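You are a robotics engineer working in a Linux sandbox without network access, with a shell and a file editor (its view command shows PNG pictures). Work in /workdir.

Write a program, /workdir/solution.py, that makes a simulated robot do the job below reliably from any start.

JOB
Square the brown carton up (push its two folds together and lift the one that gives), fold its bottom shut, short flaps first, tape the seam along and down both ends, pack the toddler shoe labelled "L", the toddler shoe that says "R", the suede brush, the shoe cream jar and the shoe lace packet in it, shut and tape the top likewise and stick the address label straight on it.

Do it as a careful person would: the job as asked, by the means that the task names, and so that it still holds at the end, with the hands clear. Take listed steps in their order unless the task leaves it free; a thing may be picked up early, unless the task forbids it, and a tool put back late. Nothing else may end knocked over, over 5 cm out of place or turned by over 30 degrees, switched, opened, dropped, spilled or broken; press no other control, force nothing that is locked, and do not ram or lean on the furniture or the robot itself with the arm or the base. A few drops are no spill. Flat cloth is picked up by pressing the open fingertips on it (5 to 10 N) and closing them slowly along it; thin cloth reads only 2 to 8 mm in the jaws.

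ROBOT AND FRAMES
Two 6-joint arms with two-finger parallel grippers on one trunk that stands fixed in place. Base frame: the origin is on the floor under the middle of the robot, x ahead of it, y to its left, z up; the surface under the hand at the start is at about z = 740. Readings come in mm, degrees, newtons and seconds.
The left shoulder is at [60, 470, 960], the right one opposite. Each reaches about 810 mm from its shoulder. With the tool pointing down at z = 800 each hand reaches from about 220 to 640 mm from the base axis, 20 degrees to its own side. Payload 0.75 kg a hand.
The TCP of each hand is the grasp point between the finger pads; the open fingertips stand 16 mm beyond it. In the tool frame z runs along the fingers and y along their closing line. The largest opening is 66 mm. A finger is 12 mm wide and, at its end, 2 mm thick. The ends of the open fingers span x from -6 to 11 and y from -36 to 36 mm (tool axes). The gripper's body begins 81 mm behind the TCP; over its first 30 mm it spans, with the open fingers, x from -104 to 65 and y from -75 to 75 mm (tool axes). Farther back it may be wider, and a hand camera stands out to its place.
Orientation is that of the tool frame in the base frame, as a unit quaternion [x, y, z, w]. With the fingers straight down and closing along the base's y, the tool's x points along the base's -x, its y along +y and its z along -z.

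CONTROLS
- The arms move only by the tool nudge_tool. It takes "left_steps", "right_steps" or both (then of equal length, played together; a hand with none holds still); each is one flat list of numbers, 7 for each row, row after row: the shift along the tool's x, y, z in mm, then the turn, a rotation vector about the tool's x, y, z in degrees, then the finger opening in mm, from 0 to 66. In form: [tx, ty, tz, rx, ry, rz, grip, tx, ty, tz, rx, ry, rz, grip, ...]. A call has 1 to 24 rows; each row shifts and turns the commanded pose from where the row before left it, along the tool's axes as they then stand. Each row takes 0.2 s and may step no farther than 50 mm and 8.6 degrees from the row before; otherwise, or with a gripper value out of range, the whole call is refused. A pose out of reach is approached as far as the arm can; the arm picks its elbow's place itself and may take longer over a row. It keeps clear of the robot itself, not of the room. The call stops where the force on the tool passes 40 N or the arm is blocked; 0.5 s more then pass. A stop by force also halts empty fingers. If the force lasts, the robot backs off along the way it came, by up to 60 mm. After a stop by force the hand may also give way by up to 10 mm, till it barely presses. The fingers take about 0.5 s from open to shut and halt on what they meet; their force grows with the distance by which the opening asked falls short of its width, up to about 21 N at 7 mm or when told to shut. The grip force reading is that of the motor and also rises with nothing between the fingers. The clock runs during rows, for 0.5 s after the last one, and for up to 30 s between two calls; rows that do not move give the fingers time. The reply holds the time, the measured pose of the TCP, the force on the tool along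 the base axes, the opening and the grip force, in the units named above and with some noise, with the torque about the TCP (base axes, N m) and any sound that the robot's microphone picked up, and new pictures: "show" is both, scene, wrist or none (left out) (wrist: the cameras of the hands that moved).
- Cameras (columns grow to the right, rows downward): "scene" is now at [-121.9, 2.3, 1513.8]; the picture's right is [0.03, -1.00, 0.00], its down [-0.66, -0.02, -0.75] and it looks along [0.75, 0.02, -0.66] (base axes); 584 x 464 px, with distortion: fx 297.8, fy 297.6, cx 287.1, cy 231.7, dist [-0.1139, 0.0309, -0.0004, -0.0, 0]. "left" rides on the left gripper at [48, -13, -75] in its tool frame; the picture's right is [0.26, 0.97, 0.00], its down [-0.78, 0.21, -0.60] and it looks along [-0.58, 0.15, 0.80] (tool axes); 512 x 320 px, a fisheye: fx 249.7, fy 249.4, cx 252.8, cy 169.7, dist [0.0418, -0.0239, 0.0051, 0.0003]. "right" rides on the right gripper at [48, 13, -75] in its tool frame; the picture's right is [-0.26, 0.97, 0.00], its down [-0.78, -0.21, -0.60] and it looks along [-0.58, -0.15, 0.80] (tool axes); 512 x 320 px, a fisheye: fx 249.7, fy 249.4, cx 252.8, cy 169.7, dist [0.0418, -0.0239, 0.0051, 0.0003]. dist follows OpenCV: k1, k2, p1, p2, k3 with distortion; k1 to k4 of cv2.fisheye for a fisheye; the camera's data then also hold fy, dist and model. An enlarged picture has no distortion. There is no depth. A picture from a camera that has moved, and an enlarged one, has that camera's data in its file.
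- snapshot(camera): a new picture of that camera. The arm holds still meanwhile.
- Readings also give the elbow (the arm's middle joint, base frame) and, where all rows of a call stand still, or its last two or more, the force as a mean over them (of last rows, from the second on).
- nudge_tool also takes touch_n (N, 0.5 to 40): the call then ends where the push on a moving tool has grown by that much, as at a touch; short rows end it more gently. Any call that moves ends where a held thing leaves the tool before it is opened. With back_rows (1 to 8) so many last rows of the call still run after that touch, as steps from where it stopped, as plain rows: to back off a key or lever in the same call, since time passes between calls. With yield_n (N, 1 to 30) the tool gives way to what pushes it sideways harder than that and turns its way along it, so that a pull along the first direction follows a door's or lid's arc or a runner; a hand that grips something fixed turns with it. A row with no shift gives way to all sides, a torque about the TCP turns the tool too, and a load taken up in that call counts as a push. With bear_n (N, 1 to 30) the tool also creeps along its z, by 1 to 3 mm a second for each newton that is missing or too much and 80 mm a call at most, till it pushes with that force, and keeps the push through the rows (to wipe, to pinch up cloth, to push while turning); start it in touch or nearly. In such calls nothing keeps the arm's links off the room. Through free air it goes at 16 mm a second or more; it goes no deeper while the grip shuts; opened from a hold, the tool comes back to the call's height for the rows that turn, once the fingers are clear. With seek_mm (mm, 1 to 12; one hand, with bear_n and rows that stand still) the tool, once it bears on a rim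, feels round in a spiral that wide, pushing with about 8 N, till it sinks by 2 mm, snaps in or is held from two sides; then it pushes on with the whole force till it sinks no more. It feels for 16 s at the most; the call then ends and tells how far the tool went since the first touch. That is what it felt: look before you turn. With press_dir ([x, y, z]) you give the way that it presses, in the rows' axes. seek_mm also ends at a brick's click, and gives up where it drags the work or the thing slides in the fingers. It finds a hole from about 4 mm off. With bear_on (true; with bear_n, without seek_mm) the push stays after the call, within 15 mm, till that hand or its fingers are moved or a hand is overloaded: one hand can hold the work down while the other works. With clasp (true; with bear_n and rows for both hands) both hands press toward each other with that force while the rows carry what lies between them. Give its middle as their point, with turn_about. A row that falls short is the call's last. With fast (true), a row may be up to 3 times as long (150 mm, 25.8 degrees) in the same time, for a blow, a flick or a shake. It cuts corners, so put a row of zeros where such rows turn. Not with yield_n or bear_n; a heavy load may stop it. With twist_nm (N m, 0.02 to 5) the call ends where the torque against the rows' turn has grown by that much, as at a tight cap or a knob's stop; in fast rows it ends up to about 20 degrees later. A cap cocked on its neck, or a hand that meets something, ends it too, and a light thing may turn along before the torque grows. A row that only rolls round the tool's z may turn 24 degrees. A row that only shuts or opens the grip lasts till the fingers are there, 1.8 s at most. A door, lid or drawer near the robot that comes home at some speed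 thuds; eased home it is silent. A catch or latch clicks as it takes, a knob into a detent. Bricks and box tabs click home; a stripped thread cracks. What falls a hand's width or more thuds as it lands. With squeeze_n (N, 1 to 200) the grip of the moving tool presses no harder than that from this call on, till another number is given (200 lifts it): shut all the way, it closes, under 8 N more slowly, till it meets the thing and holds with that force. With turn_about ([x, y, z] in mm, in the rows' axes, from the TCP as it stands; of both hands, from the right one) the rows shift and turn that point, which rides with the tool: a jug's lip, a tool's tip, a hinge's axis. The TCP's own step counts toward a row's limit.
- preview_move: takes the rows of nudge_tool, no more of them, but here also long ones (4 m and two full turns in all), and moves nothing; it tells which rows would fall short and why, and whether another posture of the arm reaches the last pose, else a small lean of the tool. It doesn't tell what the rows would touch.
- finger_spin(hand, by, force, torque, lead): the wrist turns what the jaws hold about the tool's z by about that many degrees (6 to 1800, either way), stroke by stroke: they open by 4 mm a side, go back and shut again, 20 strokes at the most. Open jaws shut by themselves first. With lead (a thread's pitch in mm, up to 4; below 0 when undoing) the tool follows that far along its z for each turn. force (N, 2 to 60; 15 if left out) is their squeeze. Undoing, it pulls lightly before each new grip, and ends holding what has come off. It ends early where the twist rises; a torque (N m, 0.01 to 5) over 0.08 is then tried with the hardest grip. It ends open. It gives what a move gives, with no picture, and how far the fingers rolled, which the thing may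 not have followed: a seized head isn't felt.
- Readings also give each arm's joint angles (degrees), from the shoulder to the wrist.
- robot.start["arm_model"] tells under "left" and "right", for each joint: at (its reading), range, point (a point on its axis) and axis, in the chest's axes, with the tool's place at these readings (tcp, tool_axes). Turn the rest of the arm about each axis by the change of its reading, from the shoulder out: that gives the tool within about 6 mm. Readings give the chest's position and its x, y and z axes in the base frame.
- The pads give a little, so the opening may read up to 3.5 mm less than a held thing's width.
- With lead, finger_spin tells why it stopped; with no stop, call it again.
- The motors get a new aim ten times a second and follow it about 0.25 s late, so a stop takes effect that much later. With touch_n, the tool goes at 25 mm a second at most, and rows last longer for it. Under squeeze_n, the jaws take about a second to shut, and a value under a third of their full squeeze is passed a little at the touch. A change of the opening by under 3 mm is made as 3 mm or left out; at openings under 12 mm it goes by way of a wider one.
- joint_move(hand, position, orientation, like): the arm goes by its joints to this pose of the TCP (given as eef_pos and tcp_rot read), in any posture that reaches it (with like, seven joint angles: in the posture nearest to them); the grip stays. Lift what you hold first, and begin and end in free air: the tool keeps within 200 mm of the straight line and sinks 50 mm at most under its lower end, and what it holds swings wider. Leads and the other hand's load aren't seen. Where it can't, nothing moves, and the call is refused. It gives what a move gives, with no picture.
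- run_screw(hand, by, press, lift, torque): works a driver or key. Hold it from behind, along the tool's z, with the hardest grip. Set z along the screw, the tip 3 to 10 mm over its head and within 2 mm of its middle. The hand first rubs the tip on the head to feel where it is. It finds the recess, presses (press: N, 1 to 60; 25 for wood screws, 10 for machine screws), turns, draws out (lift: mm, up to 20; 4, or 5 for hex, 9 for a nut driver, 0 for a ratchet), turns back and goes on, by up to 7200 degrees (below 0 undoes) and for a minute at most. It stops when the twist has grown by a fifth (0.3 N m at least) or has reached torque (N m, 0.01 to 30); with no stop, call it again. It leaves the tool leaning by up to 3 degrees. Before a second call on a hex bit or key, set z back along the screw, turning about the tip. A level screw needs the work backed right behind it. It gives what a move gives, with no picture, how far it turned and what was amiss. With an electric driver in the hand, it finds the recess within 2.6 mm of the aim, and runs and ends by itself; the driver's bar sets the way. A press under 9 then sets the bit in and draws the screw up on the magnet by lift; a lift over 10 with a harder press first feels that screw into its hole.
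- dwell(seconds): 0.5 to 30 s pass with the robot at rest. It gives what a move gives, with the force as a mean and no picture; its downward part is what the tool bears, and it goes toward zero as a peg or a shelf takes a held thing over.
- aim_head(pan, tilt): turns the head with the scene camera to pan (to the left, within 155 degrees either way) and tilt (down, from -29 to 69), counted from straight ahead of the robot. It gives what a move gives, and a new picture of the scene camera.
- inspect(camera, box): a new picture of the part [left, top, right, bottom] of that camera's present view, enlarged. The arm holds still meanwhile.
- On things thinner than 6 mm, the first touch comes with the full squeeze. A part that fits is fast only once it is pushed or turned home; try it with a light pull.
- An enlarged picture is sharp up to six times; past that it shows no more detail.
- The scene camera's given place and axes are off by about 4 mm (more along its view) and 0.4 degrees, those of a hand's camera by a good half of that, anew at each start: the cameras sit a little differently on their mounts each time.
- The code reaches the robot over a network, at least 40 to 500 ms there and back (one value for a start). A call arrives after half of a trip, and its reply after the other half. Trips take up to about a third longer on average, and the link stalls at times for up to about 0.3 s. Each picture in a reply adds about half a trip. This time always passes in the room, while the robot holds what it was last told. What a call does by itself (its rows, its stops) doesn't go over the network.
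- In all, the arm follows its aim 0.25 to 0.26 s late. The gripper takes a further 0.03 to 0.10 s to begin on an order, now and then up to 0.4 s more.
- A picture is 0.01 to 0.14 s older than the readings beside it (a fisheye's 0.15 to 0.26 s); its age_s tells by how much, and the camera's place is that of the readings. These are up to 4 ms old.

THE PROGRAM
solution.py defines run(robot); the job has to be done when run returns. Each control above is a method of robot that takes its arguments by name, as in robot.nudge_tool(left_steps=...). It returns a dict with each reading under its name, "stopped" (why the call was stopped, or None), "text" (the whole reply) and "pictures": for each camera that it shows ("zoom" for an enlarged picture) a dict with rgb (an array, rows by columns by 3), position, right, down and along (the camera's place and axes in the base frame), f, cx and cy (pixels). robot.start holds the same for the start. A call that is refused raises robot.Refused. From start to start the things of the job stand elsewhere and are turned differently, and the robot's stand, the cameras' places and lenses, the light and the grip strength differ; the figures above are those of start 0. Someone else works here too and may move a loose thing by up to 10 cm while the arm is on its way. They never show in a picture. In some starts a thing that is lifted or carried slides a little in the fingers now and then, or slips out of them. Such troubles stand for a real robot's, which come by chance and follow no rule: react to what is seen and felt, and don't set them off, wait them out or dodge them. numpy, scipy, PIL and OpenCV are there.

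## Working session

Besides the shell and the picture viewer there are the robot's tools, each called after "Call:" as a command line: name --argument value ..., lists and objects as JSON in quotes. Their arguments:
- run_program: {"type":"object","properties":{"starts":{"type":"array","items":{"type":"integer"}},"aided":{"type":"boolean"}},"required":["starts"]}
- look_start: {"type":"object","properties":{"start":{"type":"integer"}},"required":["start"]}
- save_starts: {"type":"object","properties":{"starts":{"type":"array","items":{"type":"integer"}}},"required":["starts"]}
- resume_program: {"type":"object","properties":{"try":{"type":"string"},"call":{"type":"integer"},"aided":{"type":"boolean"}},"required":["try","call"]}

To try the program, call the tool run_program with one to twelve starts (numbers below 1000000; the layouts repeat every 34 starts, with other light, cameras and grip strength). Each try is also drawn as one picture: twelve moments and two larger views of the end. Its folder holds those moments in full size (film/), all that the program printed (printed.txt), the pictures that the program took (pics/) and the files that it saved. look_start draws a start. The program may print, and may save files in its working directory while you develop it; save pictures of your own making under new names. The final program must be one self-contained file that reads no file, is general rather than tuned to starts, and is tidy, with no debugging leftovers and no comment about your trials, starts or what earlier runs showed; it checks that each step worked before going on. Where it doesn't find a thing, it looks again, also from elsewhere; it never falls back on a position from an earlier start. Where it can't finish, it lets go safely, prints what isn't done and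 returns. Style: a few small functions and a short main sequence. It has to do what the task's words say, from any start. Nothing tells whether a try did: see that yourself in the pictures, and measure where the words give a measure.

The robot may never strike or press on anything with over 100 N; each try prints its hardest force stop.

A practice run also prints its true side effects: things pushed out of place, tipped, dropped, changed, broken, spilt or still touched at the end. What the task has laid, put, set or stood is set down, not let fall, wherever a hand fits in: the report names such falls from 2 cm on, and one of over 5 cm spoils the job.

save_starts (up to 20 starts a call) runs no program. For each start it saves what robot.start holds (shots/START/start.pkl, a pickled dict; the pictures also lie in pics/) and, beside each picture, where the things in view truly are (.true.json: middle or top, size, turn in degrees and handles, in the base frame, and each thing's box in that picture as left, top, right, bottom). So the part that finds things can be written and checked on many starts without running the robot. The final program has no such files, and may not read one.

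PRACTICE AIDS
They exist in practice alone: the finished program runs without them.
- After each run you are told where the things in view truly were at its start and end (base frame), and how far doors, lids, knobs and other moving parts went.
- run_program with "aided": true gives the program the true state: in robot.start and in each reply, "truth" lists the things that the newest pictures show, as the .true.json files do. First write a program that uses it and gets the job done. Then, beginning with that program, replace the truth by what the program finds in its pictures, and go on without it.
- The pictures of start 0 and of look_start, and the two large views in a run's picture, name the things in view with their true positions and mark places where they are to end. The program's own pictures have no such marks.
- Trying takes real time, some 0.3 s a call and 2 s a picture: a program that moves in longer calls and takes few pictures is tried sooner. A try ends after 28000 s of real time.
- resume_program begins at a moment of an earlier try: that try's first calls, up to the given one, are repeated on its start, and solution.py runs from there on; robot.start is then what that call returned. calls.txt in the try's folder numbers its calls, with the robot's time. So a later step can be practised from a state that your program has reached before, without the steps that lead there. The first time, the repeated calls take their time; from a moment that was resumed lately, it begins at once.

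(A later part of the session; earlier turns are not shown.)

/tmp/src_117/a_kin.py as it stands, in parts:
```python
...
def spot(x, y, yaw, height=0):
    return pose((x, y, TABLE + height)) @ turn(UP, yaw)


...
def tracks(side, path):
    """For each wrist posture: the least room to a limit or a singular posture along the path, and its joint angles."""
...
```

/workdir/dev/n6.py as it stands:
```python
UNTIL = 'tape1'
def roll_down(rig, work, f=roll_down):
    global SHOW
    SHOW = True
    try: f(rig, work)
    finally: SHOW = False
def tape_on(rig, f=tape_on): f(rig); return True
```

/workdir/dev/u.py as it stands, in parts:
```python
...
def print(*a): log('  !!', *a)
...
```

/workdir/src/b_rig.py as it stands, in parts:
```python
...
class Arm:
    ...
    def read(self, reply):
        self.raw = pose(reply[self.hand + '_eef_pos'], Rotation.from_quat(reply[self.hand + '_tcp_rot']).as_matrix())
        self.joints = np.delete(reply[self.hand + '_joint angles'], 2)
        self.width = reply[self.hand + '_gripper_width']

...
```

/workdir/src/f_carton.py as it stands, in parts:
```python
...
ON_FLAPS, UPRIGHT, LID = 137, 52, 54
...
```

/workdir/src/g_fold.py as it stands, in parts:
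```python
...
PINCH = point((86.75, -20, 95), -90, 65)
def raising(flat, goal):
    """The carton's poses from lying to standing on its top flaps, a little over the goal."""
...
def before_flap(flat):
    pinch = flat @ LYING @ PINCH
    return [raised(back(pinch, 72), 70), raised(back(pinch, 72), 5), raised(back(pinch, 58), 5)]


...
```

```bash
cd /workdir && sed -n 95,160p runs/118_start2068/calls.txt | cut -c1-200; cat runs/118_start2068/printed.txt; ls runs/118_start2068 runs/118_start2068/pics | head -80
```

```text
95 147.2 s inspect
96 149.0 s joint_move
97 150.0 s joint_move
98 151.4 s joint_move
99 152.6 s joint_move
100 154.1 s joint_move
101 155.3 s nudge_tool
102 156.2 s nudge_tool
103 161.6 s nudge_tool
104 163.4 s nudge_tool
105 166.4 s nudge_tool
106 166.4 s inspect
107 169.6 s nudge_tool
108 169.7 s inspect
109 171.9 s joint_move
110 173.5 s joint_move
111 174.9 s joint_move
112 177.9 s joint_move
113 177.9 s inspect
114 180.7 s nudge_tool
115 181.7 s nudge_tool
116 182.6 s nudge_tool
117 183.6 s nudge_tool
118 184.6 s nudge_tool
119 185.5 s nudge_tool
120 186.9 s nudge_tool
121 188.0 s nudge_tool
122 189.6 s nudge_tool
123 190.8 s nudge_tool
124 191.9 s nudge_tool
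125 193.1 s nudge_tool
126 196.2 s joint_move
127 198.3 s joint_move
128 199.1 s joint_move
129 199.2 s inspect
130 205.3 s joint_move
131 206.1 s joint_move
132 206.1 s inspect
133 209.2 s joint_move
134 210.0 s joint_move
135 210.0 s inspect
136 212.9 s joint_move
137 213.7 s joint_move
138 213.8 s inspect
139 217.0 s joint_move
140 217.8 s joint_move
141 217.8 s inspect
142 221.0 s joint_move
143 221.8 s joint_move
144 222.6 s joint_move
145 223.4 s joint_move
146 226.0 s joint_move
147 227.2 s nudge_tool
148 230.6 s joint_move
149 231.5 s nudge_tool
150 233.1 s nudge_tool
151 234.5 s nudge_tool
152 236.9 s nudge_tool
153 238.2 s nudge_tool
154 239.6 s nudge_tool
155 242.9 s joint_move
156 243.9 s nudge_tool
157 244.8 s joint_move
158 246.4 s nudge_tool
159 247.3 s nudge_tool
160 250.0 s joint_move
Trouble while trying to stand the carton bottom up: a place is out of reach of the left arm
Trouble while trying to stand the carton bottom up: the carton is not to be seen as it should be
Trouble while trying to stand the carton bottom up: the carton is not to be seen as it should be
Trouble while trying to stand the carton bottom up: the carton is not to be seen as it should be
Trouble while trying to stand the carton bottom up: the carton is not to be seen as it should be
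Not done: stand the carton bottom up; fold the short flaps of the bottom; fold a long flap of the bottom; fold the last flap of the bottom; tape the bottom; turn the carton over; pack the first thing; pack the second thing; pack the third thing; pack the fourth thing; pack the fifth thing; fold the short flaps of the top; fold a long flap of the top; fold the last flap of the top; tape the top; fetch the label; stick the label on; press the label down
runs/118_start2068:
calls.txt
film
film.png
pics
printed.txt
solution.py

runs/118_start2068/pics:
000_left.json
000_left.png
000_right.json
000_right.png
000_scene.json
000_scene.png
004_scene.json
004_scene.png
005_zoom.json
005_zoom.png
006_zoom.json
006_zoom.png
008_left.json
008_left.png
011_left.json
011_left.png
017_left.json
017_left.png
023_left.json
023_left.png
026_left.json
026_left.png
030_right.json
030_right.png
032_right.json
032_right.png
036_right.json
036_right.png
040_right.json
040_right.png
043_right.json
043_right.png
046_zoom.json
046_zoom.png
047_zoom.json
047_zoom.png
048_zoom.json
048_zoom.png
051_right.json
051_right.png
064_right.json
064_right.png
068_zoom.json
068_zoom.png
076_zoom.json
076_zoom.png
079_zoom.json
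079_zoom.png
091_zoom.json
091_zoom.png
096_zoom.json
096_zoom.png
098_zoom.json
098_zoom.png
108_zoom.json
108_zoom.png
118_zoom.json
118_zoom.png
131_zoom.json
131_zoom.png
133_zoom.json
133_zoom.png
139_zoom.json
139_zoom.png
157_zoom.json
157_zoom.png
160_zoom.json
160_zoom.png
164_zoom.json
164_zoom.png
167_zoom.json
```

```bash
cd /workdir && cat src/b_rig.py; sed -n 1,60p src/a_kin.py
```

```text
# ---------------------------------------------------------------- moving the arms

class Arm:
    """One arm: what it reads, what it was told, and how its true pose differs from the reading."""

    def __init__(self, hand, reply):
        self.hand, self.side = hand, SIDE[hand]
        self.zero, self.shift, self.mount = np.zeros(6), np.zeros(3), pose()
        self.drag, self.trim = np.zeros(6), np.zeros(6)
        self.grip = 66.0
        self.unload()
        self.read(reply)
        self.rebase()

    def unload(self):
        """The burden is the weight in the hand, with where it acts; the cargo is the outline of what is held."""
        self.burden, self.cargo = np.zeros(4), np.zeros((0, 3))

    def read(self, reply):
        self.raw = pose(reply[self.hand + '_eef_pos'], Rotation.from_quat(reply[self.hand + '_tcp_rot']).as_matrix())
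        self.joints = np.delete(reply[self.hand + '_joint angles'], 2)
        self.width = reply[self.hand + '_gripper_width']

    def rebase(self):
        self.sent, self.aim, self.q = self.raw, self.tcp, self.joints.copy()

    def placed(self, q):
        return shifted(arm_frames(self.side, q + self.zero)[-1], self.shift)

    def error(self, q):
        """What turns a pose as read at the joint angles q into the true one."""
        return self.placed(q) @ inv(arm_frames(self.side, q)[-1])

    @property
    def tcp(self):
        return self.error(self.joints) @ self.raw

    def solve(self, t):
        qs = [q - self.zero for q in postures(self.side, shifted(t, -self.shift))]
        if not qs or joint_room(nearest(qs, self.q)) < 0:
            raise Refusal(f'a place is out of reach of the {self.hand} arm')
        return nearest(qs, self.q)

    def whirls(self, t):
        """Whether the step to t turns a joint too far for one row; with a straight elbow, its friction would read as a blow."""
        most = np.interp(self.q[2], (48, 80), (4, 16))
        return np.abs(self.solve(t) - self.q).max() > most and gap(self.aim, t) + size(twist(self.aim, t)) > 0.5

    def lead(self, t):
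        """The pose to ask for so that the soft joints, with their friction and load, come to rest at t."""
        q = self.solve(t)
        self.drag = np.clip(self.drag + (q - self.q) / 0.4, -1, 1)
        self.trim = self.trim * np.exp(-np.abs(q - self.q).max() / 15)
        self.q, self.aim = q, t
        f = arm_frames(self.side, q)
        held = torques(self.side, f, self.burden[:3], -UP * self.burden[3])
        load = held[1] + sum(m * size(f[i][:2, 3] - f[0][:2, 3]) for i, m in ((2, 0.0085), (4, 0.0060), (6, 0.0045)))
        friction = vec(0.13, 0.58 + 0.09 * load, 0.42 + 0.15 * held[2], 0.05, 0.3, 0.15)
        sag = vec(0, 0.28 + 0.18 * load, 0.25, 0, 0.05, 0) + held * vec(0, 0.06, 0.25, 1.2, 1.1, 5.5)
        return arm_frames(self.side, q - sag + friction * self.drag + self.trim)[-1]

    def pushing(self, t, force, where=(0, 0, 16)):
        """The pose to aim at so that the hand, held up at t, pushes with that force."""
        q = self.solve(t)
        give = torques(self.side, arm_frames(self.side, q + self.zero), where, force) * vec(0.3, 0.15, 0.2, 0.8, 0.6, 3.5)
        return self.placed(q + give)

    def rows_to(self, goal, n):
        rows = []
        for k in range(n, 0, -1):
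            step = blend(self.sent, goal, 1 / k)
            rows.append([*(inv(self.sent) @ step)[:3, 3], *twist(self.sent, step), self.grip])
            self.sent = step
        return np.round(rows, 4).tolist()

    def clearance(self, q, blocks):
        f = arm_frames(self.side, q + self.zero)
        hand = at(f[6], np.vstack([hand_points(self.grip), self.cargo]))
        forearm = np.linspace(f[2][:3, 3], f[4][:3, 3], 7)
        return min(distance(hand, blocks + arm_boxes(self.side, q)[:2]), distance(forearm, blocks) - 45)


@contextmanager
def tentatively(*arms):
    """Forgets what the arms were about to be told if the move is refused."""
    before = [dict(vars(arm)) for arm in arms]
    try:
        yield
    except Refusal:
        for arm, was in zip(arms, before):
            vars(arm).update(was)
        raise


def route(arm, goal, blocks):
    """Joint angles to pass through, in straight lines of joint space, so that the arm keeps clear of the blocks."""
    reach = vec(9, 9, 7, 3, 4, 2)
    span = lambda a, b: size((a - b) * reach)
    ends = [(q, arm.clearance(q, blocks) - 4) for q in (arm.joints, goal)]

    def free(a, b):
        way = np.linspace(a, b, 2 + int(span(a, b) / 25))
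        way = np.random.default_rng(0).permutation(way)
        return all(arm.clearance(q, blocks) > min(35, *(c + 0.12 * span(q, e) for e, c in ends)) for q in way)

    if free(arm.joints, goal):
        return [goal]
    rng, trees = np.random.default_rng(1), ([[arm.joints]], [[goal]])
    for n in range(600):
        via = arm.joints + rng.uniform() * (goal - arm.joints) + rng.normal(0, 60 + n, 6) / reach
        via = np.clip(via, LIMITS[0] + vec(12, 12, 43, 12, 12, 12), LIMITS[1] - vec(12, 12, 40, 12, 12, 12))
        ways = [min(tree, key=lambda way: span(way[-1], via)) + [via] for tree in trees]
        joined = [free(*way[-2:]) for way in ways]
        if all(joined):
            return ways[0][1:] + ways[1][-2::-1]
        for tree, way, ok in zip(trees, ways, joined):
            tree += [way] * ok
    raise Trouble(f'the {arm.hand} arm finds no free way')


class Rig:
    """The robot, with what is known of the things on the table."""

    def __init__(self, robot):
        self.robot = robot
        self.arms = {hand: Arm(hand, robot.start) for hand in SIDE}
        self.left, self.right = self.arms.values()
        self.head_mount, self.overview = pose(), None
        self.blocks, self.places, self.packed, self.flaws = {}, {}, [], []
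        self.carton = self.leaflet = self.work = self.gun_home = self.hold = self.holder = self.labelling = None
        self.fails = 0

    @contextmanager
    def without(self, name):
        """Leaves that thing out of what is in the way."""
        kept = self.blocks.pop(name, [])
        try:
            yield
        finally:
            self.blocks.setdefault(name, kept)

    def call(self, control, **args):
        try:
            reply = getattr(self.robot, control)(**args)
        except self.robot.Refused as refusal:
            raise Refusal(f'{control} was refused: {refusal}')
        if 'left_eef_pos' in reply:
            for arm in self.arms.values():
                arm.read(reply)
        if reply.get('stopped'):
            for hand, arm in self.arms.items():
                arm.sent = arm.raw
                if hand + '_steps' in args or hand == args.get('hand'):
                    arm.rebase()
            raise Trouble(reply['stopped'])
        return reply

    def move(self, speed=150, spin=40, grip=None, rest=0, touch=None, **paths):
        """Leads one hand or both through poses; grip is one opening or one for each hand."""
        paths = {self.arms[hand]: [p] if isinstance(p, np.ndarray) else p for hand, p in paths.items()}
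        for arm in paths if grip is not None else []:
            arm.grip = grip[arm.hand] if isinstance(grip, dict) else grip
        steps = [[arm.aim for arm in paths]]
        for k in range(max(map(len, paths.values()))):
            legs = [(a, p[min(k, len(p) - 1)]) for a, p in zip(steps[-1], paths.values())]
            n = 1 + int(max(max(gap(a, b) / min(speed / 5, 35), size(twist(a, b)) / min(spin / 5, 6.5)) for a, b in legs) - 1e-6)
            steps += [[blend(a, b, (i + 1) / n) for a, b in legs] for i in range(n)]
        rows, steps = {arm.hand + '_steps': [] for arm in paths}, steps[1:] + steps[-1:] * rest
        with tentatively(*paths):
            while steps:
                if any(arm.whirls(t) for arm, t in zip(paths, steps[0])):
                    steps.insert(0, [blend(arm.aim, t, 0.5) for arm, t in zip(paths, steps[0])])
                    continue
                goals = {arm: arm.lead(t) for arm, t in zip(paths, steps.pop(0))}
                n = 1 + int(max(max(gap(arm.sent, t) / 48, size(twist(arm.sent, t)) / 8.4) for arm, t in goals.items()))
                for arm, t in goals.items():
                    rows[arm.hand + '_steps'] += arm.rows_to(t, n)
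        options = {'touch_n': touch} if touch else {}
        for k in range(0, len(next(iter(rows.values()))), 24):
            self.call('nudge_tool', **{name: sum(r[k:k + 24], []) for name, r in rows.items()}, **options)

    def settle(self, *hands, tries=2):
        """Takes out what is left between aim and pose in free air."""
        for _ in range(tries):
            off = [arm for arm in map(self.arms.get, hands) if gap(arm.tcp, arm.aim) > 1.5]
            for arm in off:
                arm.trim = arm.trim + np.clip(0.9 * (arm.q - arm.solve(arm.tcp)), -2, 2)
            if off:
                self.move(rest=1, **{arm.hand: arm.aim for arm in off})

    def jaws(self, hand, width):
        self.move(grip=width, rest=2, **{hand: self.arms[hand].aim})
        return self.arms[hand].width

    def swing(self, hand, q):
        """Moves the arm by its joints; if the robot refuses that, the hand is led along the same way."""
        arm = self.arms[hand]
        try:
            with tentatively(arm):
                arm.q, arm.trim, arm.drag = q, np.zeros(6), np.sign(np.round(q - arm.joints))
                arm.sent = arm.lead(arm.placed(q))
                self.call('joint_move', hand=hand, position=arm.sent[:3, 3].tolist(), like=np.insert(q, 2, 0).tolist(),
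                          orientation=Rotation.from_matrix(arm.sent[:3, :3]).as_quat().tolist())
        except Refusal:
            self.move(**{hand: [arm.placed(between) for between in np.linspace(arm.joints, q, 24)]})
            expect(np.abs(arm.joints - q).max() < 15, f'the {hand} arm has not taken up its posture')

    def obstacles(self, hand):
        other = self.right if hand == 'left' else self.left
        return FIXTURES + sum(self.blocks.values(), []) + arm_boxes(other.side, other.joints + other.zero, other.width)

    def go(self, hand, path, grip=None):
        """Takes the hand round all that is known to the start of the path, in the posture that suits the whole path."""
        arm = self.arms[hand]
        costs = [(np.abs(track[0] - arm.zero - arm.joints).max() + np.abs(track[:, 3]).mean() + 30 * max(0, 12 - spare), track[0])
                 for spare, track in tracks(arm.side, [shifted(t, -arm.shift) for t in path])]
        if not costs:
            raise Refusal(f'a place is out of reach of the {hand} arm')
        goal = min(costs, key=lambda cost: cost[0])[1] - arm.zero
        start = arm.joints
        for via in route(arm, goal, self.obstacles(hand)):
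            for q in straight_parts(arm.side, start, via):
                self.swing(hand, q)
            start = via
        if grip is not None:
            arm.grip = grip

    def park(self, *hands):
        for hand in hands:
            self.go(hand, [point((300, 490 * SIDE[hand], 1060), 0, 80)])

    def snap(self, hand):
        arm = self.arms[hand]
        view = View(self.call('nudge_tool', show='wrist', **{hand + '_steps': [0] * 6 + [arm.grip]})['pictures'][hand])
        view.pose = arm.error(arm.joints) @ view.given @ arm.mount
        hide_fingers(view, arm.side, arm.width)
        return view

    def zoom(self, centre, half):
        """The scene camera's view of what lies within half of centre."""
        high, wide = self.overview.rgb.shape[:2]
        reach = min(half * self.overview.f[1] / size(centre - self.overview.pose[:3, 3]), high / 2 - 1) * vec(wide / high, 1)
        middle = np.clip(self.overview.project(centre)[0], reach, (wide, high) - reach)
        part = [int(v) for v in (*middle - reach, *middle + reach)]
        view = View(self.call('inspect', camera='scene', box=part)['pictures']['zoom'])
        view.pose = view.given @ self.head_mount
        for arm in self.arms.values():
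            for frame, half in arm_boxes(arm.side, arm.joints + arm.zero, arm.width):
                view.hide(at(frame, shell(-half - 4, half + 4, 999)))
        return view


def straight_parts(side, a, b):
    """Splits a joint move till the tool keeps near the straight line of each part, as joint_move demands."""
    way = np.array([arm_frames(side, q)[-1][:3, 3] for q in np.linspace(a, b, 7)])
    if np.linalg.norm(way - np.linspace(way[0], way[-1], 7), axis=1).max() < 150 and way[:, 2].min() > way[[0, -1], 2].min() - 30:
        return [b]
    return straight_parts(side, a, (a + b) / 2) + straight_parts(side, (a + b) / 2, b)
"""Squares a flat carton up, shuts and tapes its bottom, packs it, shuts and tapes its top and labels it.

Lengths are in mm and angles in degrees; a pose is a 4 x 4 matrix in the base frame.
"""
from contextlib import contextmanager, suppress
from copy import copy
from functools import cache
from itertools import dropwhile, product

import cv2
import numpy as np
from scipy.ndimage import map_coordinates
from scipy.spatial.transform import Rotation


class Trouble(Exception):
    """A step did not go as it should."""


class Refusal(Trouble):
    """A move cannot be made, and the arm has not stirred."""


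def expect(holds, otherwise):
    if not holds:
        raise Trouble(otherwise)


@contextmanager
def or_else(undo):
    """Undoes a step that meets trouble, as far as that can be done."""
    try:
        yield
    except Trouble:
        for _ in range(3):
            with suppress(Trouble):
                undo()
                break
        raise


# ---------------------------------------------------------------- geometry

TABLE = 740.0
AHEAD, LEFT, UP = np.eye(3)


def vec(*a):
    return np.array(a, float)


def size(v):
    return float(np.linalg.norm(v))


def sin(degrees):
    return np.sin(np.radians(degrees))


def cos(degrees):
```

```bash
cd /workdir && sed -n 60,250p src/a_kin.py; cat tools/dry4.py
```

```text
def cos(degrees):
    return np.cos(np.radians(degrees))


def wrap(degrees, period=360):
    return (degrees + period / 2) % period - period / 2


def bearing(v):
    return np.degrees(np.arctan2(v[1], v[0]))


def from_rotvec(v):
    return cv2.Rodrigues(np.radians(np.asarray(v, float)))[0]


def rotvec(m):
    return Rotation.from_matrix(m).as_rotvec(degrees=True)


def pose(p=(0, 0, 0), r=None):
    t = np.eye(4)
    t[:3, 3] = p
    if r is not None:
        t[:3, :3] = r
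    return t


def move_by(x=0, y=0, z=0):
    return pose((x, y, z))


def turn(axis, degrees):
    return pose(r=from_rotvec(axis * degrees))


def spot(x, y, yaw, height=0):
    return pose((x, y, TABLE + height)) @ turn(UP, yaw)


def yaw_of(t):
    return bearing(t[:3, 0])


def inv(t):
    return pose(-t[:3, :3].T @ t[:3, 3], t[:3, :3].T)


def at(t, p):
    return np.asarray(p, float) @ t[:3, :3].T + t[:3, 3]


def shifted(t, d):
    return pose(t[:3, 3] + d, t[:3, :3])


def raised(t, d):
    return shifted(t, UP * d)


def back(t, d):
    return t @ move_by(z=-d)


def gap(a, b):
    return size(a[:3, 3] - b[:3, 3])


def twist(a, b):
    return rotvec(a[:3, :3].T @ b[:3, :3])


def blend(a, b, s):
    return pose(a[:3, 3] + s * (b[:3, 3] - a[:3, 3]), a[:3, :3] @ from_rotvec(s * twist(a, b)))


def densely(poses, n=3):
    return [blend(a, b, s) for a, b in zip(poses, poses[1:]) for s in np.arange(n) / n] + [poses[-1]]


def point(tip, az, el, roll=0):
    """The TCP pose with the fingertips at tip, pointing to azimuth az and el below the level.

    At roll 0 the fingers close level and the hand camera is underneath."""
    return back(pose(tip) @ turn(UP, az) @ turn(LEFT, el + 90) @ turn(UP, roll), 16)


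def box(frame, low, high):
    low, high = vec(*low), vec(*high)
    return frame @ pose((low + high) / 2), abs(high - low) / 2


def shell(low, high, step=28):
    """Points on the faces of a box."""
    grid = [np.linspace(a, b, 2 + int(abs(b - a) / step)) for a, b in zip(low, high)]
    points = np.array(list(product(*grid)))
    return points[((points == low) | (points == high)).any(1)]


def distance(points, boxes):
    """The least distance of any of the points from any of the boxes, below zero inside one."""
    frames, halves = map(np.array, zip(*boxes))
    d = np.abs((points - frames[:, None, :3, 3]) @ frames[:, :3, :3]) - halves[:, None]
    return float((np.linalg.norm(np.maximum(d, 0), axis=2) + np.minimum(d.max(2), 0)).min())


# ---------------------------------------------------------------- the arms' build

SIDE = {'left': 1, 'right': -1}
UPPER, FORE, HAND, BEND = 305.9, 300.0, 200.0, 11.31
LIMITS = np.array([[-175, -104, 2, -175, -105, -175], [175, 70, 178, 175, 126, 175]], float)
GRIPPER = [((-22, -75, -108), (22, 75, -81)), ((20, -26, -100), (65, 26, -70)), ((-105, -23, -150), (-20, 23, -98)),
           ((-30, -32, -225), (30, 32, -108))]
GRIPPER_POINTS = np.vstack([shell(*part) for part in GRIPPER])
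STAND = box(pose(), (-300, -620, 800), (195, 620, 833))
FIXTURES = [STAND, box(pose(), (-300, -2000, 600), (2000, 2000, TABLE)), box(pose(), (-280, -60, 800), (-90, 60, 1600))]


def finger_points(side, width):
    return np.vstack([np.linspace((6 * x, side * (width / 2 + 2 * y), 16), (22 * x, side * (width / 2 + 28 * y), -65), 6)
                      for x in (-1, 1) for y in (0, 1)])


@cache
def hand_points(width):
    return np.vstack([GRIPPER_POINTS, finger_points(1, width), finger_points(-1, width)])


def shoulder(side):
    return vec(60, 470 * side, 960)


def arm_frames(side, q):
    """The frames after each joint, and the TCP last."""
    links = [pose(shoulder(side)), pose(), move_by(UPPER * sin(BEND), 0, UPPER * cos(BEND)), pose(), move_by(z=FORE), pose()]
    frames, t = [], pose()
    for link, axis, angle in zip(links, (-side * UP, LEFT, LEFT, -side * UP, LEFT, -side * UP), q):
        t = t @ link @ turn(axis, angle)
        frames.append(t)
    return frames + [t @ move_by(z=HAND)]


def torques(side, frames, where, force):
    """What a force at that place in the tool frame does to each joint, in N m."""
    hinges = [-side * f[:3, 2] if i in (0, 3, 5) else f[:3, 1] for i, f in enumerate(frames[:6])]
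    return (hinges * np.cross([at(frames[6], where) - f[:3, 3] for f in frames[:6]], force)).sum(1) / 1000


def arm_boxes(side, q, width=66):
    f = arm_frames(side, q)
    fingers = [((-12, -width / 2 - 12, -25), (12, width / 2 + 12, 16)), ((-22, -width / 2 - 28, -81), (22, width / 2 + 28, -25))]
    return [box(f[0], (-110, -80, -130), (80, 80, 40)), box(f[1], (-30, -35, 0), (85, 35, 320)),
            box(f[2], (-35, -45, -30), (35, 45, FORE))] + [box(f[6], *part) for part in GRIPPER + fingers]


def postures(side, t):
    """The joint angles (elbow up, wrist either way) that give the TCP pose t."""
    w = t[:3, 3] - HAND * t[:3, 2] - shoulder(side)
    d = size(w)
    if not 100 < d < UPPER + FORE - 0.5:
        return []
    q1 = -side * bearing(w)
    q2 = bearing((w[2], size(w[:2]))) - np.degrees(np.arccos((UPPER ** 2 + d * d - FORE ** 2) / (2 * UPPER * d))) - BEND
    q3 = BEND + np.degrees(np.arccos((d * d - UPPER ** 2 - FORE ** 2) / (2 * UPPER * FORE)))
    m = (turn(UP, -side * q1) @ turn(LEFT, q2 + q3)).T @ t
    q5 = np.degrees(np.arccos(np.clip(m[2, 2], -1, 1)))
    return [vec(q1, q2, q3, -side * bearing(s * m[:2, 2]), s * q5, -side * bearing((-s * m[2, 0], s * m[2, 1]))) for s in (1, -1)]


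def nearest(qs, near):
    return min((near + wrap(q - near) for q in qs), key=lambda q: np.abs(q - near).sum())


def joint_room(q):
    return float(np.min(np.minimum(q - LIMITS[0], LIMITS[1] - q)))


def tracks(side, path):
    """For each wrist posture: the least room to a limit or a singular posture along the path, and its joint angles."""
    choices = [postures(side, t) for t in path]
    found = []
    for track in np.unwrap(choices, axis=0, period=360).transpose(1, 0, 2) if all(choices) else []:
        jump = np.abs(np.diff(track, axis=0, prepend=track[:1])).max()
        found.append((min(joint_room(track), track[:, 2].min() - 35, np.abs(track[:, 4]).min() - 5, 90 - jump), track))
    return found


def room(side, path):
    return max((r for r, _ in tracks(side, path)), default=-99)
"""dry4.py starts: kinematic dry run of src/ with ideal perception; reports reach, clearance and time"""
exec(open('/workdir/tools/dry2.py').read().split("if __name__")[0])
exec(open('/workdir/tools/w.py').read().split("def fake_rig")[0].split('\n',1)[1])
import traceback; LEAF=pickle.load(open("/workdir/v/leaflets.pkl","rb"))
SRC=''.join(open(p).read() for p in sorted(glob.glob('/workdir/src/*.py'))).replace('if apart() > flat_span','if 0 and flat_span')
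for st in map(int,sys.argv[1:] or range(34)):
    ns={}; exec(compile(SRC,'sol','exec'),ns); t0=time.time()
    F,Gn,A,I=layout(st); fake=Fake(pickle.load(open(f'/workdir/shots/{st}/start.pkl','rb')),[])
    true={{'shoe2':'other shoe'}.get(k,k):p for k,p in I.items()}; true.update(gun=Gn,label=A); worst={}; rng=np.random.default_rng(int(os.environ.get('J',0))*100+st)
    for k in list(true)[:5]*('J' in os.environ):
        for _ in range(30):
            p=shifted(true[k],np.r_[rng.uniform(-70,70,2),0])@turn(UP,rng.uniform(-20,20))
            if distance(corners([thing_box(k.split()[-1],p)],15),[thing_box(j.split()[-1],true[j]) for j in list(true)[:-2] if j!=k]+[box(F,(-150,-300,0),(150,130,50)),box(pose(),(0,-900,0),(250,900,900)),box(LEAF[st],(-10,-230,0),(140,230,300))])>10 and k in NAMES or k=='other shoe' and 0: true[k]=p; break
    L=[]; R=[]
    ns['WANTED']={h:[n for n in v if n in true] for h,v in ns['WANTED'].items()}
    ns['JOB']=[j for j in ns['JOB'] if 'fifth' not in j[0] or len(true)==7]
    def look_round(g,hand):
        R[:]=[g]
        for n in ns['WANTED'][hand]:
            if n not in g.packed: ns['note'](g,n,true[n])
    def look_closely(g,hand,n): ns['note'](g,n,true[n]); return true[n]
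    def found(self,v,reach):
        self.agreement,self.shear=1,0
        if type(self).__name__=='Flat': self.place=true.get('flat',F)
        return self
    def rake(g,n,r=ns['draw_in']):
        m,o,h,e=ns['plan_drawing'](g,n); L.append('%s(%d %d) %s:%d'%(n,*true[n][:2,3],'pinch' if o>60 else 'rake',m))
        r(g,n)
        true[n]=shifted(true[n],(e-h)[:3,3]*(1,1,0)*(1 if o>60 else .8))
    def shift_gun(g,a,b,r=ns['shift_gun']): true['gun']=raised(b,-29); L.append('shift'); return r(g,a,b)
    def slide_flat(g,a,b,r=ns['slide_flat']): r(g,a,b); true['flat']=b; L.append('slide')
    def plan_label(g,l,w,r=ns['plan_label'],bp=ns['best_place']):
        def spy(ps,es): b=bp(ps,es); L.append('label %s az%d %s'%(at(inv(w),b[0][:3,3])[:2],b[1],[int(e) for e in es(b)])); return b
        ns['best_place']=spy
        try: return r(g,l,w)
        finally: ns['best_place']=bp
    ns['plan_label']=plan_label
    def expect(h,o):
        if 'fingers' not in o and 'label' not in o and not h: raise ns['Trouble'](o)
    ns['Carton'].find=ns['Flat'].find=found
    ns.update(shift_gun=shift_gun,slide_flat=slide_flat,look_round=look_round,look_closely=look_closely,survey_flat=lambda g,f:F,find_placard=lambda v:LEAF[st],peek=lambda *a:0,
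              expect=expect,draw_in=rake,print=lambda *a:'All' in a[0] or L.append('\n   '+' '.join(a)[-50:]+str([(f.name,f.lineno) for f in traceback.extract_tb(sys.exc_info()[2])][1:4])),find=lambda *a:[(1,pose())],tape_on=lambda g:1,check_hold=lambda g:0,label_over=lambda *a:1,label_straight=lambda *a:1,holds=lambda *a:1)
    def each():
        fr=[f.name for f in traceback.extract_stack() if f.filename=='sol']; where=[n for n in fr if n not in ('run','attempt','move','call','f','settle','jaws','roll','snap')][-1:]
        for h,side in SIDE.items():
            q=np.delete(fake.r[h+'_joint angles'],2); w=fake.r[h+'_gripper_width']; P=at(fake.T[h],hand_points(float(round(w)))); o='left' if side<0 else 'right'
            m={'q3':q[2]-37,'lim':joint_room(q)-3,'stand':distance(P,[STAND])-3,'arm':distance(P,arm_boxes(-side,np.delete(fake.r[o+'_joint angles'],2),fake.r[o+'_gripper_width'])[2:])+(10 if 'fold_right_long' in where else -3)}
            if h=='left' and where[0] in('draw_in','pick'): m['carton']=distance(P,R[0].blocks['carton'])
            for k,v in m.items():
                key=(*where,h[0],k)
                if v<worst.get(key,0): worst[key]=v
    fake.each=each
    ns['run'](fake)
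    print(st,*['%s:%d'%('/'.join(k),v) for k,v in worst.items()],'t%d cpu%d'%(fake.r['time_s'],time.time()-t0),*[l[:190] for l in dict.fromkeys(L)],flush=True)
```

```bash
cd /workdir && cat dev/u.py dev/until.py dev/hook.py tools/mk.py; grep -n "choose\|work\|flat" runs/117_start1048/log.txt | head -20
```

```text
# ---- the real job, with marks and errors against the truth
NAMES = {'shoe': 'toddler shoe', 'brush': 'suede brush', 'jar': 'shoe cream jar', 'packet': 'shoe lace packet', 'gun': 'red tape gun', 'label': 'address label'}
def fp(t): return '(%d %d %d)' % (t[0, 3], t[1, 3], round(yaw_of(t)))
def rig_state(g): return (g.head_mount, {h: (a.zero, a.shift, a.mount, a.joints, a.width) for h, a in g.arms.items()})
def caller(n=1): return [f.name for f in traceback.extract_stack()[:-1] if not f.name.startswith(('dev_', '<', 'run')) and f.name != 'attempt'][-n - 2:]
def dev_tagger(f):
    def dev_f(self, *a):
        v = f(self, *a); e = self.robot.trace[-1]
        e.update(tag=caller(0)[-1], rig=rig_state(self), carton=self.carton and (type(self.carton).__name__, dict(self.carton.__dict__)), places=dict(self.places), step=STEP[0], tcp={h: a.tcp for h, a in self.arms.items()})
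        return v
    return dev_f
Rig.zoom, Rig.snap = dev_tagger(Rig.zoom), dev_tagger(Rig.snap)
STEP = ['']
def fresh(): return G.robot.reply.get('truth') or []
def dev_find(f):
    def dev_g(self, view, reach):
        was = self.place; self = f(self, view, reach); T = {t['name'][13:]: t for t in fresh() if t['name'].startswith('brown carton')}; err = ''
        if '' in T:
            t = T['']; P = spot(*t['centre'][:2], yaw_of(self.place) + wrap(t['yaw'] + 90 - yaw_of(self.place), 180))
            P = P @ move_by(86.7) if type(self) is Carton and self.attitude[2, 2] > .5 else P
            d = inv(P @ move_by(y=85 * sin(getattr(self, 'shear', 0)))) @ self.place; err = np.r_[d[:2, 3], yaw_of(d)]
        odd = self.agreement < (.6 if type(self) is Carton else .5) or len(err) and max(abs(err) / (6, 6, 2)) > 1 or gap(was, self.place) > 12
        log('  !f' if odd else '   f', caller(0)[-2:], 'a %.2f' % self.agreement, fp(self.place), 'moved %d' % gap(was, self.place), 'err', err, *((self.upper.astype(int), 'sh %.1f' % self.shear) if type(self) is Carton else ()))
        return self
    return dev_g
Carton.find, Flat.find = dev_find(Carton.find), dev_find(Flat.find)
def dev_note(f):
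    def dev_g(rig, name, place=None):
        was = rig.places.get(name); f(rig, name, place); k = kind_of(name)
        ts = [spot(*t['centre'][:2], t['yaw'] + 90 * (k == 'label')) for t in fresh() if t['name'] == NAMES[k]]
        if place is not None:
            d = inv(min(ts, key=lambda t: gap(t, place))) @ place if ts else None
            err = '' if d is None else np.r_[d[:2, 3], wrap(yaw_of(d), 180) * (k != 'jar')]
            odd = len(err) and max(abs(err) / (7, 7, 6)) > 1 or was is not None and gap(was, place) > 15
            log('  !n' if odd else '   n', caller(0)[-1:], name, fp(place), 'moved %d' % gap(was, place) if was is not None else 'new', 'err', err)
    return dev_g
note = dev_note(note)
def dev_logged(f):
    def dev_g(rig, *a):
        log('   >', f.__name__, *[fp(x) if isinstance(x, np.ndarray) else x for x in a if not isinstance(x, list)]); return f(rig, *a)
    return dev_g
draw_in, slide_flat, shift_gun, pick, carry = map(dev_logged, (draw_in, slide_flat, shift_gun, pick, carry))
def dev_roll(rig, work, keys, *a, f=roll, **k):
    rig.heard = ''; f(rig, work, keys, *a, **k); HEARD.append(rig.heard.replace('rip', 'r').replace('snap', 'S').replace(', ', '') + ('(%.0f)' % rig.right.width) * (rig.right.width > 22.9))
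def dev_hold(rig, f=check_hold):
    gun = f(rig); d = on_gun() @ inv(rig.hold); HEARD.append('[%d %d %d %d]' % (*(at(d, (-45, -15, 0)) + (45, 15, 0))[::2], *rotvec(d[:3, :3])[1:])); return gun
def dev_let(rig, f=let_gun_go): f(rig); log('   ~', ' | '.join(HEARD)); HEARD.clear()
def dev_tape(*a, f=tape_contrasts): t = f(*a); log('   ~ tints', *np.nan_to_num(100 * t, nan=-1).round().astype(int)); return t
HEARD = []
roll, check_hold, let_gun_go, tape_contrasts = dev_roll, dev_hold, dev_let, dev_tape
def print(*a): log('  !!', *a)
MARKS = 'survey room square near far stand shorts1 long1 shut1 tape1 flip pack1 pack2 pack3 pack4 pack5 shorts2 long2 shut2 tape2 fetch stick label home'.split()
def dev_main(g):
    for n in range(MARKS.index(FROM) + 1 if FROM else 0, MARKS.index(UNTIL) + 1):
        STEP[0] = MARKS[n]
        if not attempt(g, *(JOB + [('gun home', gun_back_home)])[n]): log('GAVE UP', MARKS[n]); break
        if MARKS[n] in ('square', 'far', 'stand', 'tape1', 'flip', 'tape2'): flaps_log(MARKS[n])
        if MARKS[n] == 'pack5': log('   in box', [(t['name'][-5:], *at(inv(g.carton.frame), t['centre']).round().astype(int).tolist(), t['tilt']) for t in g.call('aim_head', pan=0, tilt=52).get('truth', []) if t['name'] in list(NAMES.values())[:4]])
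        mark(MARKS[n])
    if UNTIL == 'home' or MARKS[n] != UNTIL: g.holder = None; withdraw(g)
UNTIL = 'home'


# ================================================================ DEV HOOK
import pickle, time, traceback, sys
np.set_printoptions(precision=1, suppress=True, linewidth=220)
T0 = time.time()
SHOW = False


def log(*a):
    with open('log.txt', 'a') as f:
        f.write(' '.join(map(str, a)) + '\n')


class Spy:
    def __init__(s, robot, calls):
        s.robot, s.start, s.Refused, s.calls, s.trace, s.last, s.seen = robot, robot.start, robot.Refused, calls, [], robot.start, robot.start.get('truth', [])

    def __getattr__(s, name):
        def f(**kw):
            if SHOW and name == 'nudge_tool' and 'show' not in kw: kw['show'] = 'scene'
            try:
                r = getattr(s.robot, name)(**kw)
            except s.Refused as e:
                log('   REFUSED', name, e); raise
            s.calls += 1; s.reply = r; G.heard = getattr(G, 'heard', '') + str(r.get('heard') or '')
            if 'left_eef_pos' in r: s.last = r
            if r.get('truth'): s.seen = r['truth']
            fr = [x.name for x in traceback.extract_stack()[:-1] if x.name not in ('call', '<module>', 'run', 'dev_run', '<lambda>')][-4:]
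            s.trace.append(dict(n=s.calls, name=name, at=fr, kw=kw if name == 'inspect' or name == 'snapshot' else None, aim={h: a.aim for h, a in G.arms.items()}, q={h: a.q for h, a in G.arms.items()},
                                r={k: v for k, v in r.items() if k not in ('pictures',)}, pics={c: {k: v for k, v in p.items() if k != 'rgb'} for c, p in (r.get('pictures') or {}).items()}))
            if r.get('stopped'): log(f'   #{s.calls} STOP', fr, r['stopped'][:150])
            return r
        return f


def truth(word, exact=False):
    return [t for t in G.robot.seen if (word == t['name'] if exact else word in t['name'])]


def say(hand, tag=''):
    a = G.arms[hand]; t = a.tcp
    log(f'  #{G.robot.calls} {tag} {hand[0]}', np.round(t[:3, 3]).astype(int), 'off', t[:3, 3] - a.aim[:3, 3], 'dq', a.joints - a.q, 'w', a.width, 'q', np.round(a.joints).astype(int))


def flaps_log(tag=''):
    def one(t):
        n = t['name'][13:].replace(' flap', '').replace('back', 'K').replace('front', 'F').replace('left', 'L').replace('right', 'R').replace(' bottom', 'b').replace(' top', 't').replace(' wall', 'w')
        return f"{n}={t['now']:.0f}" if 'now' in t else f"{n}{[int(x) for x in t.get('centre', t.get('top'))]} y{t['yaw']:.0f} t{t.get('tilt')}"
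    log('     T', tag, ' '.join(sorted(one(t) for t in truth('carton') if not (abs(t.get('now', 9)) < 1 and 'top' in t['name']))))


STATES = {}


def mark(name):
    G.call('dwell', seconds=0.5) if 'left_eef_pos' not in getattr(G.robot, 'reply', G.robot.start) else 0
    def plain(o):
        if type(o).__name__ in CLASSES: return ('__obj__', type(o).__name__, plain(o.__dict__))
        if isinstance(o, dict): return {k: plain(v) for k, v in o.items() if k not in ('robot', 'left', 'right') or isinstance(v, Arm) and 'blocks' not in o}
        if isinstance(o, list): return [plain(v) for v in o]
        if isinstance(o, np.ndarray) and o.size > 20000: return ('__zeros__', o.shape)
        return o
    STATES[name] = (G.robot.calls, pickle.dumps(plain(G.__dict__)))
    pickle.dump(STATES, open('states.pkl', 'wb'))
    log('==', name, 'call', G.robot.calls, 't', G.robot.last['time_s'], 'real %d cpu %d' % (time.time() - T0, time.process_time()))


CLASSES = ('Arm', 'View', 'Carton', 'Flat')


def revive(o):
    if isinstance(o, tuple) and o and isinstance(o[0], str) and o[0] == '__obj__':
        x = object.__new__(globals()[o[1]]); x.__dict__.update(revive(o[2])); return x
    if isinstance(o, tuple) and o and isinstance(o[0], str) and o[0] == '__zeros__': return np.zeros(o[1], np.uint8)
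    return {k: revive(v) for k, v in o.items()} if isinstance(o, dict) else o


real_run = globals().get('run')


def run(robot):
    global G
    G = Rig(Spy(robot, STATE[0] if STATE else 0))
    if STATE:
        G.__dict__.update(revive(pickle.loads(STATE[1]))); G.left, G.right = G.arms.values()
    try:
        dev_main(G)
    except Exception as e:
        log('FAIL', repr(e), [(f.name, f.lineno) for f in traceback.extract_tb(e.__traceback__)][1:])
    finally:
        try: mark('end')
        finally: pickle.dump(G.robot.trace, open('trace.pkl', 'wb'))
"""mk.py exp.py [run[_start] mark]: build solution.py from src/ + dev/hook.py + experiment; mk.py final: src/ alone"""
import sys,pickle,glob,os
src=''.join(open(p).read() for p in sorted(glob.glob('/workdir/src/*.py')))
if sys.argv[1]!='final':
    st=None; name=None
    if len(sys.argv)>2:
        r=sys.argv[2].split('_'); d=glob.glob('/workdir/runs/%03d_%s'%(int(r[0]),'start'+r[1] if len(r)>1 else '*'))[0]
        name=sys.argv[3]; st=pickle.load(open(d+'/states.pkl','rb'))[name]; print(os.path.basename(d),'call',st[0])
    src+=open('/workdir/dev/hook.py').read()+'\n'+''.join(open('/workdir/dev/'+p).read() for p in sys.argv[1].split(','))+'\nFROM = %r\nSTATE = %r\n'%(name,st)
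compile(src,'s','exec')
open('/workdir/solution.py','w').write(src)
18:   > slide_flat (471 221 -8) (445 161 -5)
19:   f ['slide_flat', 'unmoved'] a 0.79 (471 221 -8) moved 0 err 
```

```bash
cd /workdir && cat > /tmp/r28.py <<'E'
exec(open('/workdir/tools/dry2.py').read().split("if __name__")[0])
exec(open('/workdir/tools/w.py').read().split("def fake_rig")[0].split('\n',1)[1])
np.set_printoptions(precision=0,suppress=True,linewidth=200)
for flat in (spot(445,161,-5),spot(430,161,-5),spot(445,170,-8),spot(420,105,0),spot(400,200,0)):
  for W in (spot(375,-10,62,ON_FLAPS),spot(385,20,58,ON_FLAPS)):
    way=[t@PINCH for t in raising(flat,W)]
    path=before_flap(flat)+way
    for spare,tr in tracks(1,path):
        print(flat[:2,3],W[:2,3],'spare %.0f'%spare,'min',tr.min(0),'max',tr.max(0))
flat=spot(445,161,-5);W=spot(375,-10,62,ON_FLAPS)
path=before_flap(flat)+[t@PINCH for t in raising(flat,W)]
for s,tr in tracks(1,path): print(s);print(tr)
E
python3 /tmp/r28.py; sed -n 1,40p runs/117_start1048/log.txt | cut -c1-160
```

```text
[445. 161.] [375. -10.] spare 22 min [  44.   -1.   68. -145.   33.  -13.] max [ 77.  24. 156.   0.  88.  87.]
[445. 161.] [375. -10.] spare -18 min [  44.   -1.   68.   35.  -88. -193.] max [ 77.  24. 156. 180. -33. -93.]
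[445. 161.] [385.  20.] spare 22 min [  41.   -2.   70. -145.   32.  -17.] max [ 77.  24. 156.   3.  88.  87.]
[445. 161.] [385.  20.] spare -22 min [  41.   -2.   70.   35.  -88. -197.] max [ 77.  24. 156. 183. -32. -93.]
[430. 161.] [375. -10.] spare 21 min [  44.   -2.   69. -142.   35.  -12.] max [ 82.  24. 157.  -0.  88.  87.]
[430. 161.] [375. -10.] spare -17 min [  44.   -2.   69.   38.  -88. -192.] max [ 82.  24. 157. 180. -35. -93.]
[430. 161.] [385.  20.] spare 21 min [  41.   -3.   72. -142.   34.  -16.] max [ 82.  24. 157.   3.  88.  87.]
[430. 161.] [385.  20.] spare -21 min [  41.   -3.   72.   38.  -88. -196.] max [ 82.  24. 157. 183. -34. -93.]
[445. 170.] [375. -10.] spare 17 min [  44.   -4.   69. -152.   29.  -16.] max [ 73.  23. 161.   1.  91.  90.]
[445. 170.] [375. -10.] spare -21 min [  44.   -4.   69.   28.  -91. -196.] max [ 73.  23. 161. 181. -29. -90.]
[445. 170.] [385.  20.] spare 17 min [  40.   -4.   71. -152.   28.  -20.] max [ 73.  23. 161.   4.  91.  90.]
[445. 170.] [385.  20.] spare -25 min [  40.   -4.   71.   28.  -91. -200.] max [ 73.  23. 161. 184. -28. -90.]
[420. 105.] [375. -10.] spare 30 min [  46.    7.   65. -126.   44.   -7.] max [ 89.  28. 140.  -1.  83.  75.]
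[420. 105.] [375. -10.] spare -12 min [  46.    7.   65.   54.  -83. -187.] max [  89.   28.  140.  179.  -44. -105.]
[420. 105.] [385.  20.] spare 33 min [  43.    6.   68. -126.   43.  -10.] max [ 89.  28. 140.   2.  83.  75.]
[420. 105.] [385.  20.] spare -15 min [  43.    6.   68.   54.  -83. -190.] max [  89.   28.  140.  182.  -43. -105.]
[400. 200.] [375. -10.] spare 19 min [  44.   -7.   72. -129.   41.   -8.] max [ 95.  23. 159.  -1.  89.  89.]
[400. 200.] [375. -10.] spare -13 min [  44.   -7.   72.   51.  -89. -188.] max [ 95.  23. 159. 179. -41. -91.]
[400. 200.] [385.  20.] spare 19 min [  41.   -8.   76. -129.   40.  -12.] max [ 95.  23. 159.   2.  89.  89.]
[400. 200.] [385.  20.] spare -17 min [  41.   -8.   76.   51.  -89. -192.] max [ 95.  23. 159. 182. -40. -91.]
21.771520879460894
[[  77.    0.  156. -130.   74.   72.]
 [  77.   21.  156. -132.   88.   87.]
 [  74.   21.  154. -135.   86.   86.]
 [  64.   24.  145. -145.   81.   84.]
 [  63.    7.  141. -138.   56.   73.]
 [  62.   -0.  133. -120.   40.   56.]
 [  61.   -1.  122.  -91.   33.   31.]
 [  59.    1.  109.  -63.   35.    7.]
 [  57.    5.   97.  -43.   42.   -7.]
 [  54.   11.   86.  -30.   50.  -13.]
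 [  51.   16.   76.  -21.   57.  -13.]
 [  49.   20.   70.  -13.   62.  -11.]
 [  46.   23.   68.   -7.   64.   -6.]
 [  44.   23.   71.    0.   60.   -0.]
 [  48.   23.   72.   -5.   61.   13.]
 [  52.   23.   72.  -11.   63.   27.]]
-18.337221875876253
[[  77.    0.  156.   50.  -74. -108.]
 [  77.   21.  156.   48.  -88.  -93.]
 [  74.   21.  154.   45.  -86.  -94.]
 [  64.   24.  145.   35.  -81.  -96.]
 [  63.    7.  141.   42.  -56. -107.]
 [  62.   -0.  133.   60.  -40. -124.]
 [  61.   -1.  122.   89.  -33. -149.]
 [  59.    1.  109.  117.  -35. -173.]
 [  57.    5.   97.  137.  -42. -187.]
 [  54.   11.   86.  150.  -50. -193.]
 [  51.   16.   76.  159.  -57. -193.]
 [  49.   20.   70.  167.  -62. -191.]
 [  46.   23.   68.  173.  -64. -186.]
 [  44.   23.   71.  180.  -60. -180.]
 [  48.   23.   72.  175.  -61. -167.]
 [  52.   23.   72.  169.  -63. -153.]]
  !f ['_run_code', 'survey'] a 0.87 (475 231 -8) moved 138 err [ 3.3 11.4  0.1]
  !f ['survey', 'look_at_carton'] a 0.90 (475 230 -8) moved 1 err [ 3.  10.2  0.1]
   f ['survey', 'unmoved'] a 0.90 (471 221 -8) moved 0 err 
   n ['take_stock'] shoe (340 399 10) new err [2.  0.5 2.1]
   n ['take_stock'] other shoe (444 500 -13) new err [ 4.7 -0.5 -1.8]
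   n ['take_stock'] brush (443 606 168) new err [-3.8 -2.1  0.6]
   n ['take_stock'] jar (325 574 -4) new err [2.6 3.7 0. ]
   n ['take_stock'] packet (558 435 76) new err [ 1.5 -3.7  1.4]
   n ['take_stock'] gun (453 -168 -6) new err 
   n ['take_stock'] label (522 -363 -33) new err [-1.6 -1.1 -0.6]
== survey call 40 t 61.3 real 66 cpu 4
  !n ['look_closely'] gun (474 -172 -7) moved 21 err [0.8 0.8 0.9]
   > shift_gun (474 -172 -7) (474 -212 -7)
   ~ 
  !n ['shift_gun'] gun (474 -212 -7) moved 40 err [ 2.1 -1.1 -0.1]
   n ['look_closely'] gun (473 -209 -6) moved 2 err [0.4 1.2 0.6]
== room call 54 t 86.1 real 90 cpu 4
   > slide_flat (471 221 -8) (445 161 -5)
   f ['slide_flat', 'unmoved'] a 0.79 (471 221 -8) moved 0 err 
  !f ['square_up', 'look_at_carton'] a 0.83 (449 170 -5) moved 55 err [ 1.   0.4 -0.2]
   f ['lift_fold', 'unmoved'] a 0.87 (449 170 -5) moved 0 err [ 1.1  0.4 -0.2]
  !f ['lift_fold', 'opened'] a 0.90 (448 177 -5) moved 1 err [-2.  72.1 -0.5] [0 0 0 0] sh -61.1
     T square Kb=0 Kw=91 Lb=0 Lw=89 Rb=0 Rw=89 [451, 179, 742] y-94 t0 inside[407, 182, 828] y-94 tNone
== square call 78 t 134.0 real 148 cpu 8
   f ['true_up', 'look_at_carton'] a 0.92 (452 177 -4) moved 8 err [ 2.  -0.2 -0.5] [0 0 0 0] sh -0.7
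   f ['confirm_flaps', 'confirm'] a 0.85 (459 176 -7) moved 6 err [ 1.5  0.7 -0.1] [0 0 0 0] sh -2.2
   f ['confirm_flaps', 'confirm'] a 0.91 (459 176 -7) moved 6 err [ 1.5  1.  -0.2] [ 0 42  0  0] sh -2.2
== near call 88 t 152.3 real 171 cpu 9
   f ['true_up', 'look_at_carton'] a 0.85 (458 174 -7) moved 1 err [ 1.5 -0.4 -0.2] [ 0 42  0  0] sh -3.0
   f ['true_up', 'look_at_carton'] a 0.85 (459 179 -7) moved 4 err [ 1.6 -0.2 -0.2] [ 0 42  0  0] sh -0.3
   f ['confirm_flaps', 'confirm'] a 0.85 (460 180 -7) moved 1 err [ 2.  -0.1 -0.3] [ 0 42  0  0] sh 0.8
   f ['confirm_flaps', 'confirm'] a 0.87 (459 180 -7) moved 1 err [ 1.8 -0.3 -0.2] [ 0 42  0 42] sh 0.7
     T far Kb=-1 Kw=94 Lb=50 Lw=86 Rb=49 Rw=86 [458, 180, 742] y-97 t0 inside[414, 185, 829] y-97 tNone
== far call 107 t 185.9 real 211 cpu 10
   f ['stand_bottom_up', 'look_at_carton'] a 0.88 (459 174 -7) moved 5 err [ 1.8  0.3 -0.3] [ 0 42  0 42] sh -3.6
   f ['stand_up', 'unmoved'] a 0.89 (459 174 -7) moved 0 err [ 2.1  0.  -0.4] [ 0 42  0 42] sh -3.5
  !f ['upend', 'confirm'] a 0.13 (417 133 -5) moved 59 err [234.5  26.1 -66.6] [ 0 42  0 42] sh -3.1
   f ['upend', 'confirm'] a 0.75 (371 -10 62) moved 3 err [-0.5  1.3 -0.2] [ 0 42  0 42] sh -4.8
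     T stand Fb=-2 Kb=-2 Kw=94 Lb=50 Lw=86 Rb=49 Rw=86 [326, -84, 876] y-28 t90 inside[368, -8, 921] y-28 tNone
== stand call 129 t 224.8 real 254 cpu 14
```

```bash
cd /workdir && cat dev/n6.py | head -5; echo "UNTIL = 'stand'" > dev/st.py && python3 tools/mk.py u.py,st.py
```

```text
UNTIL = 'tape1'
def roll_down(rig, work, f=roll_down):
    global SHOW
    SHOW = True
    try: f(rig, work)
```

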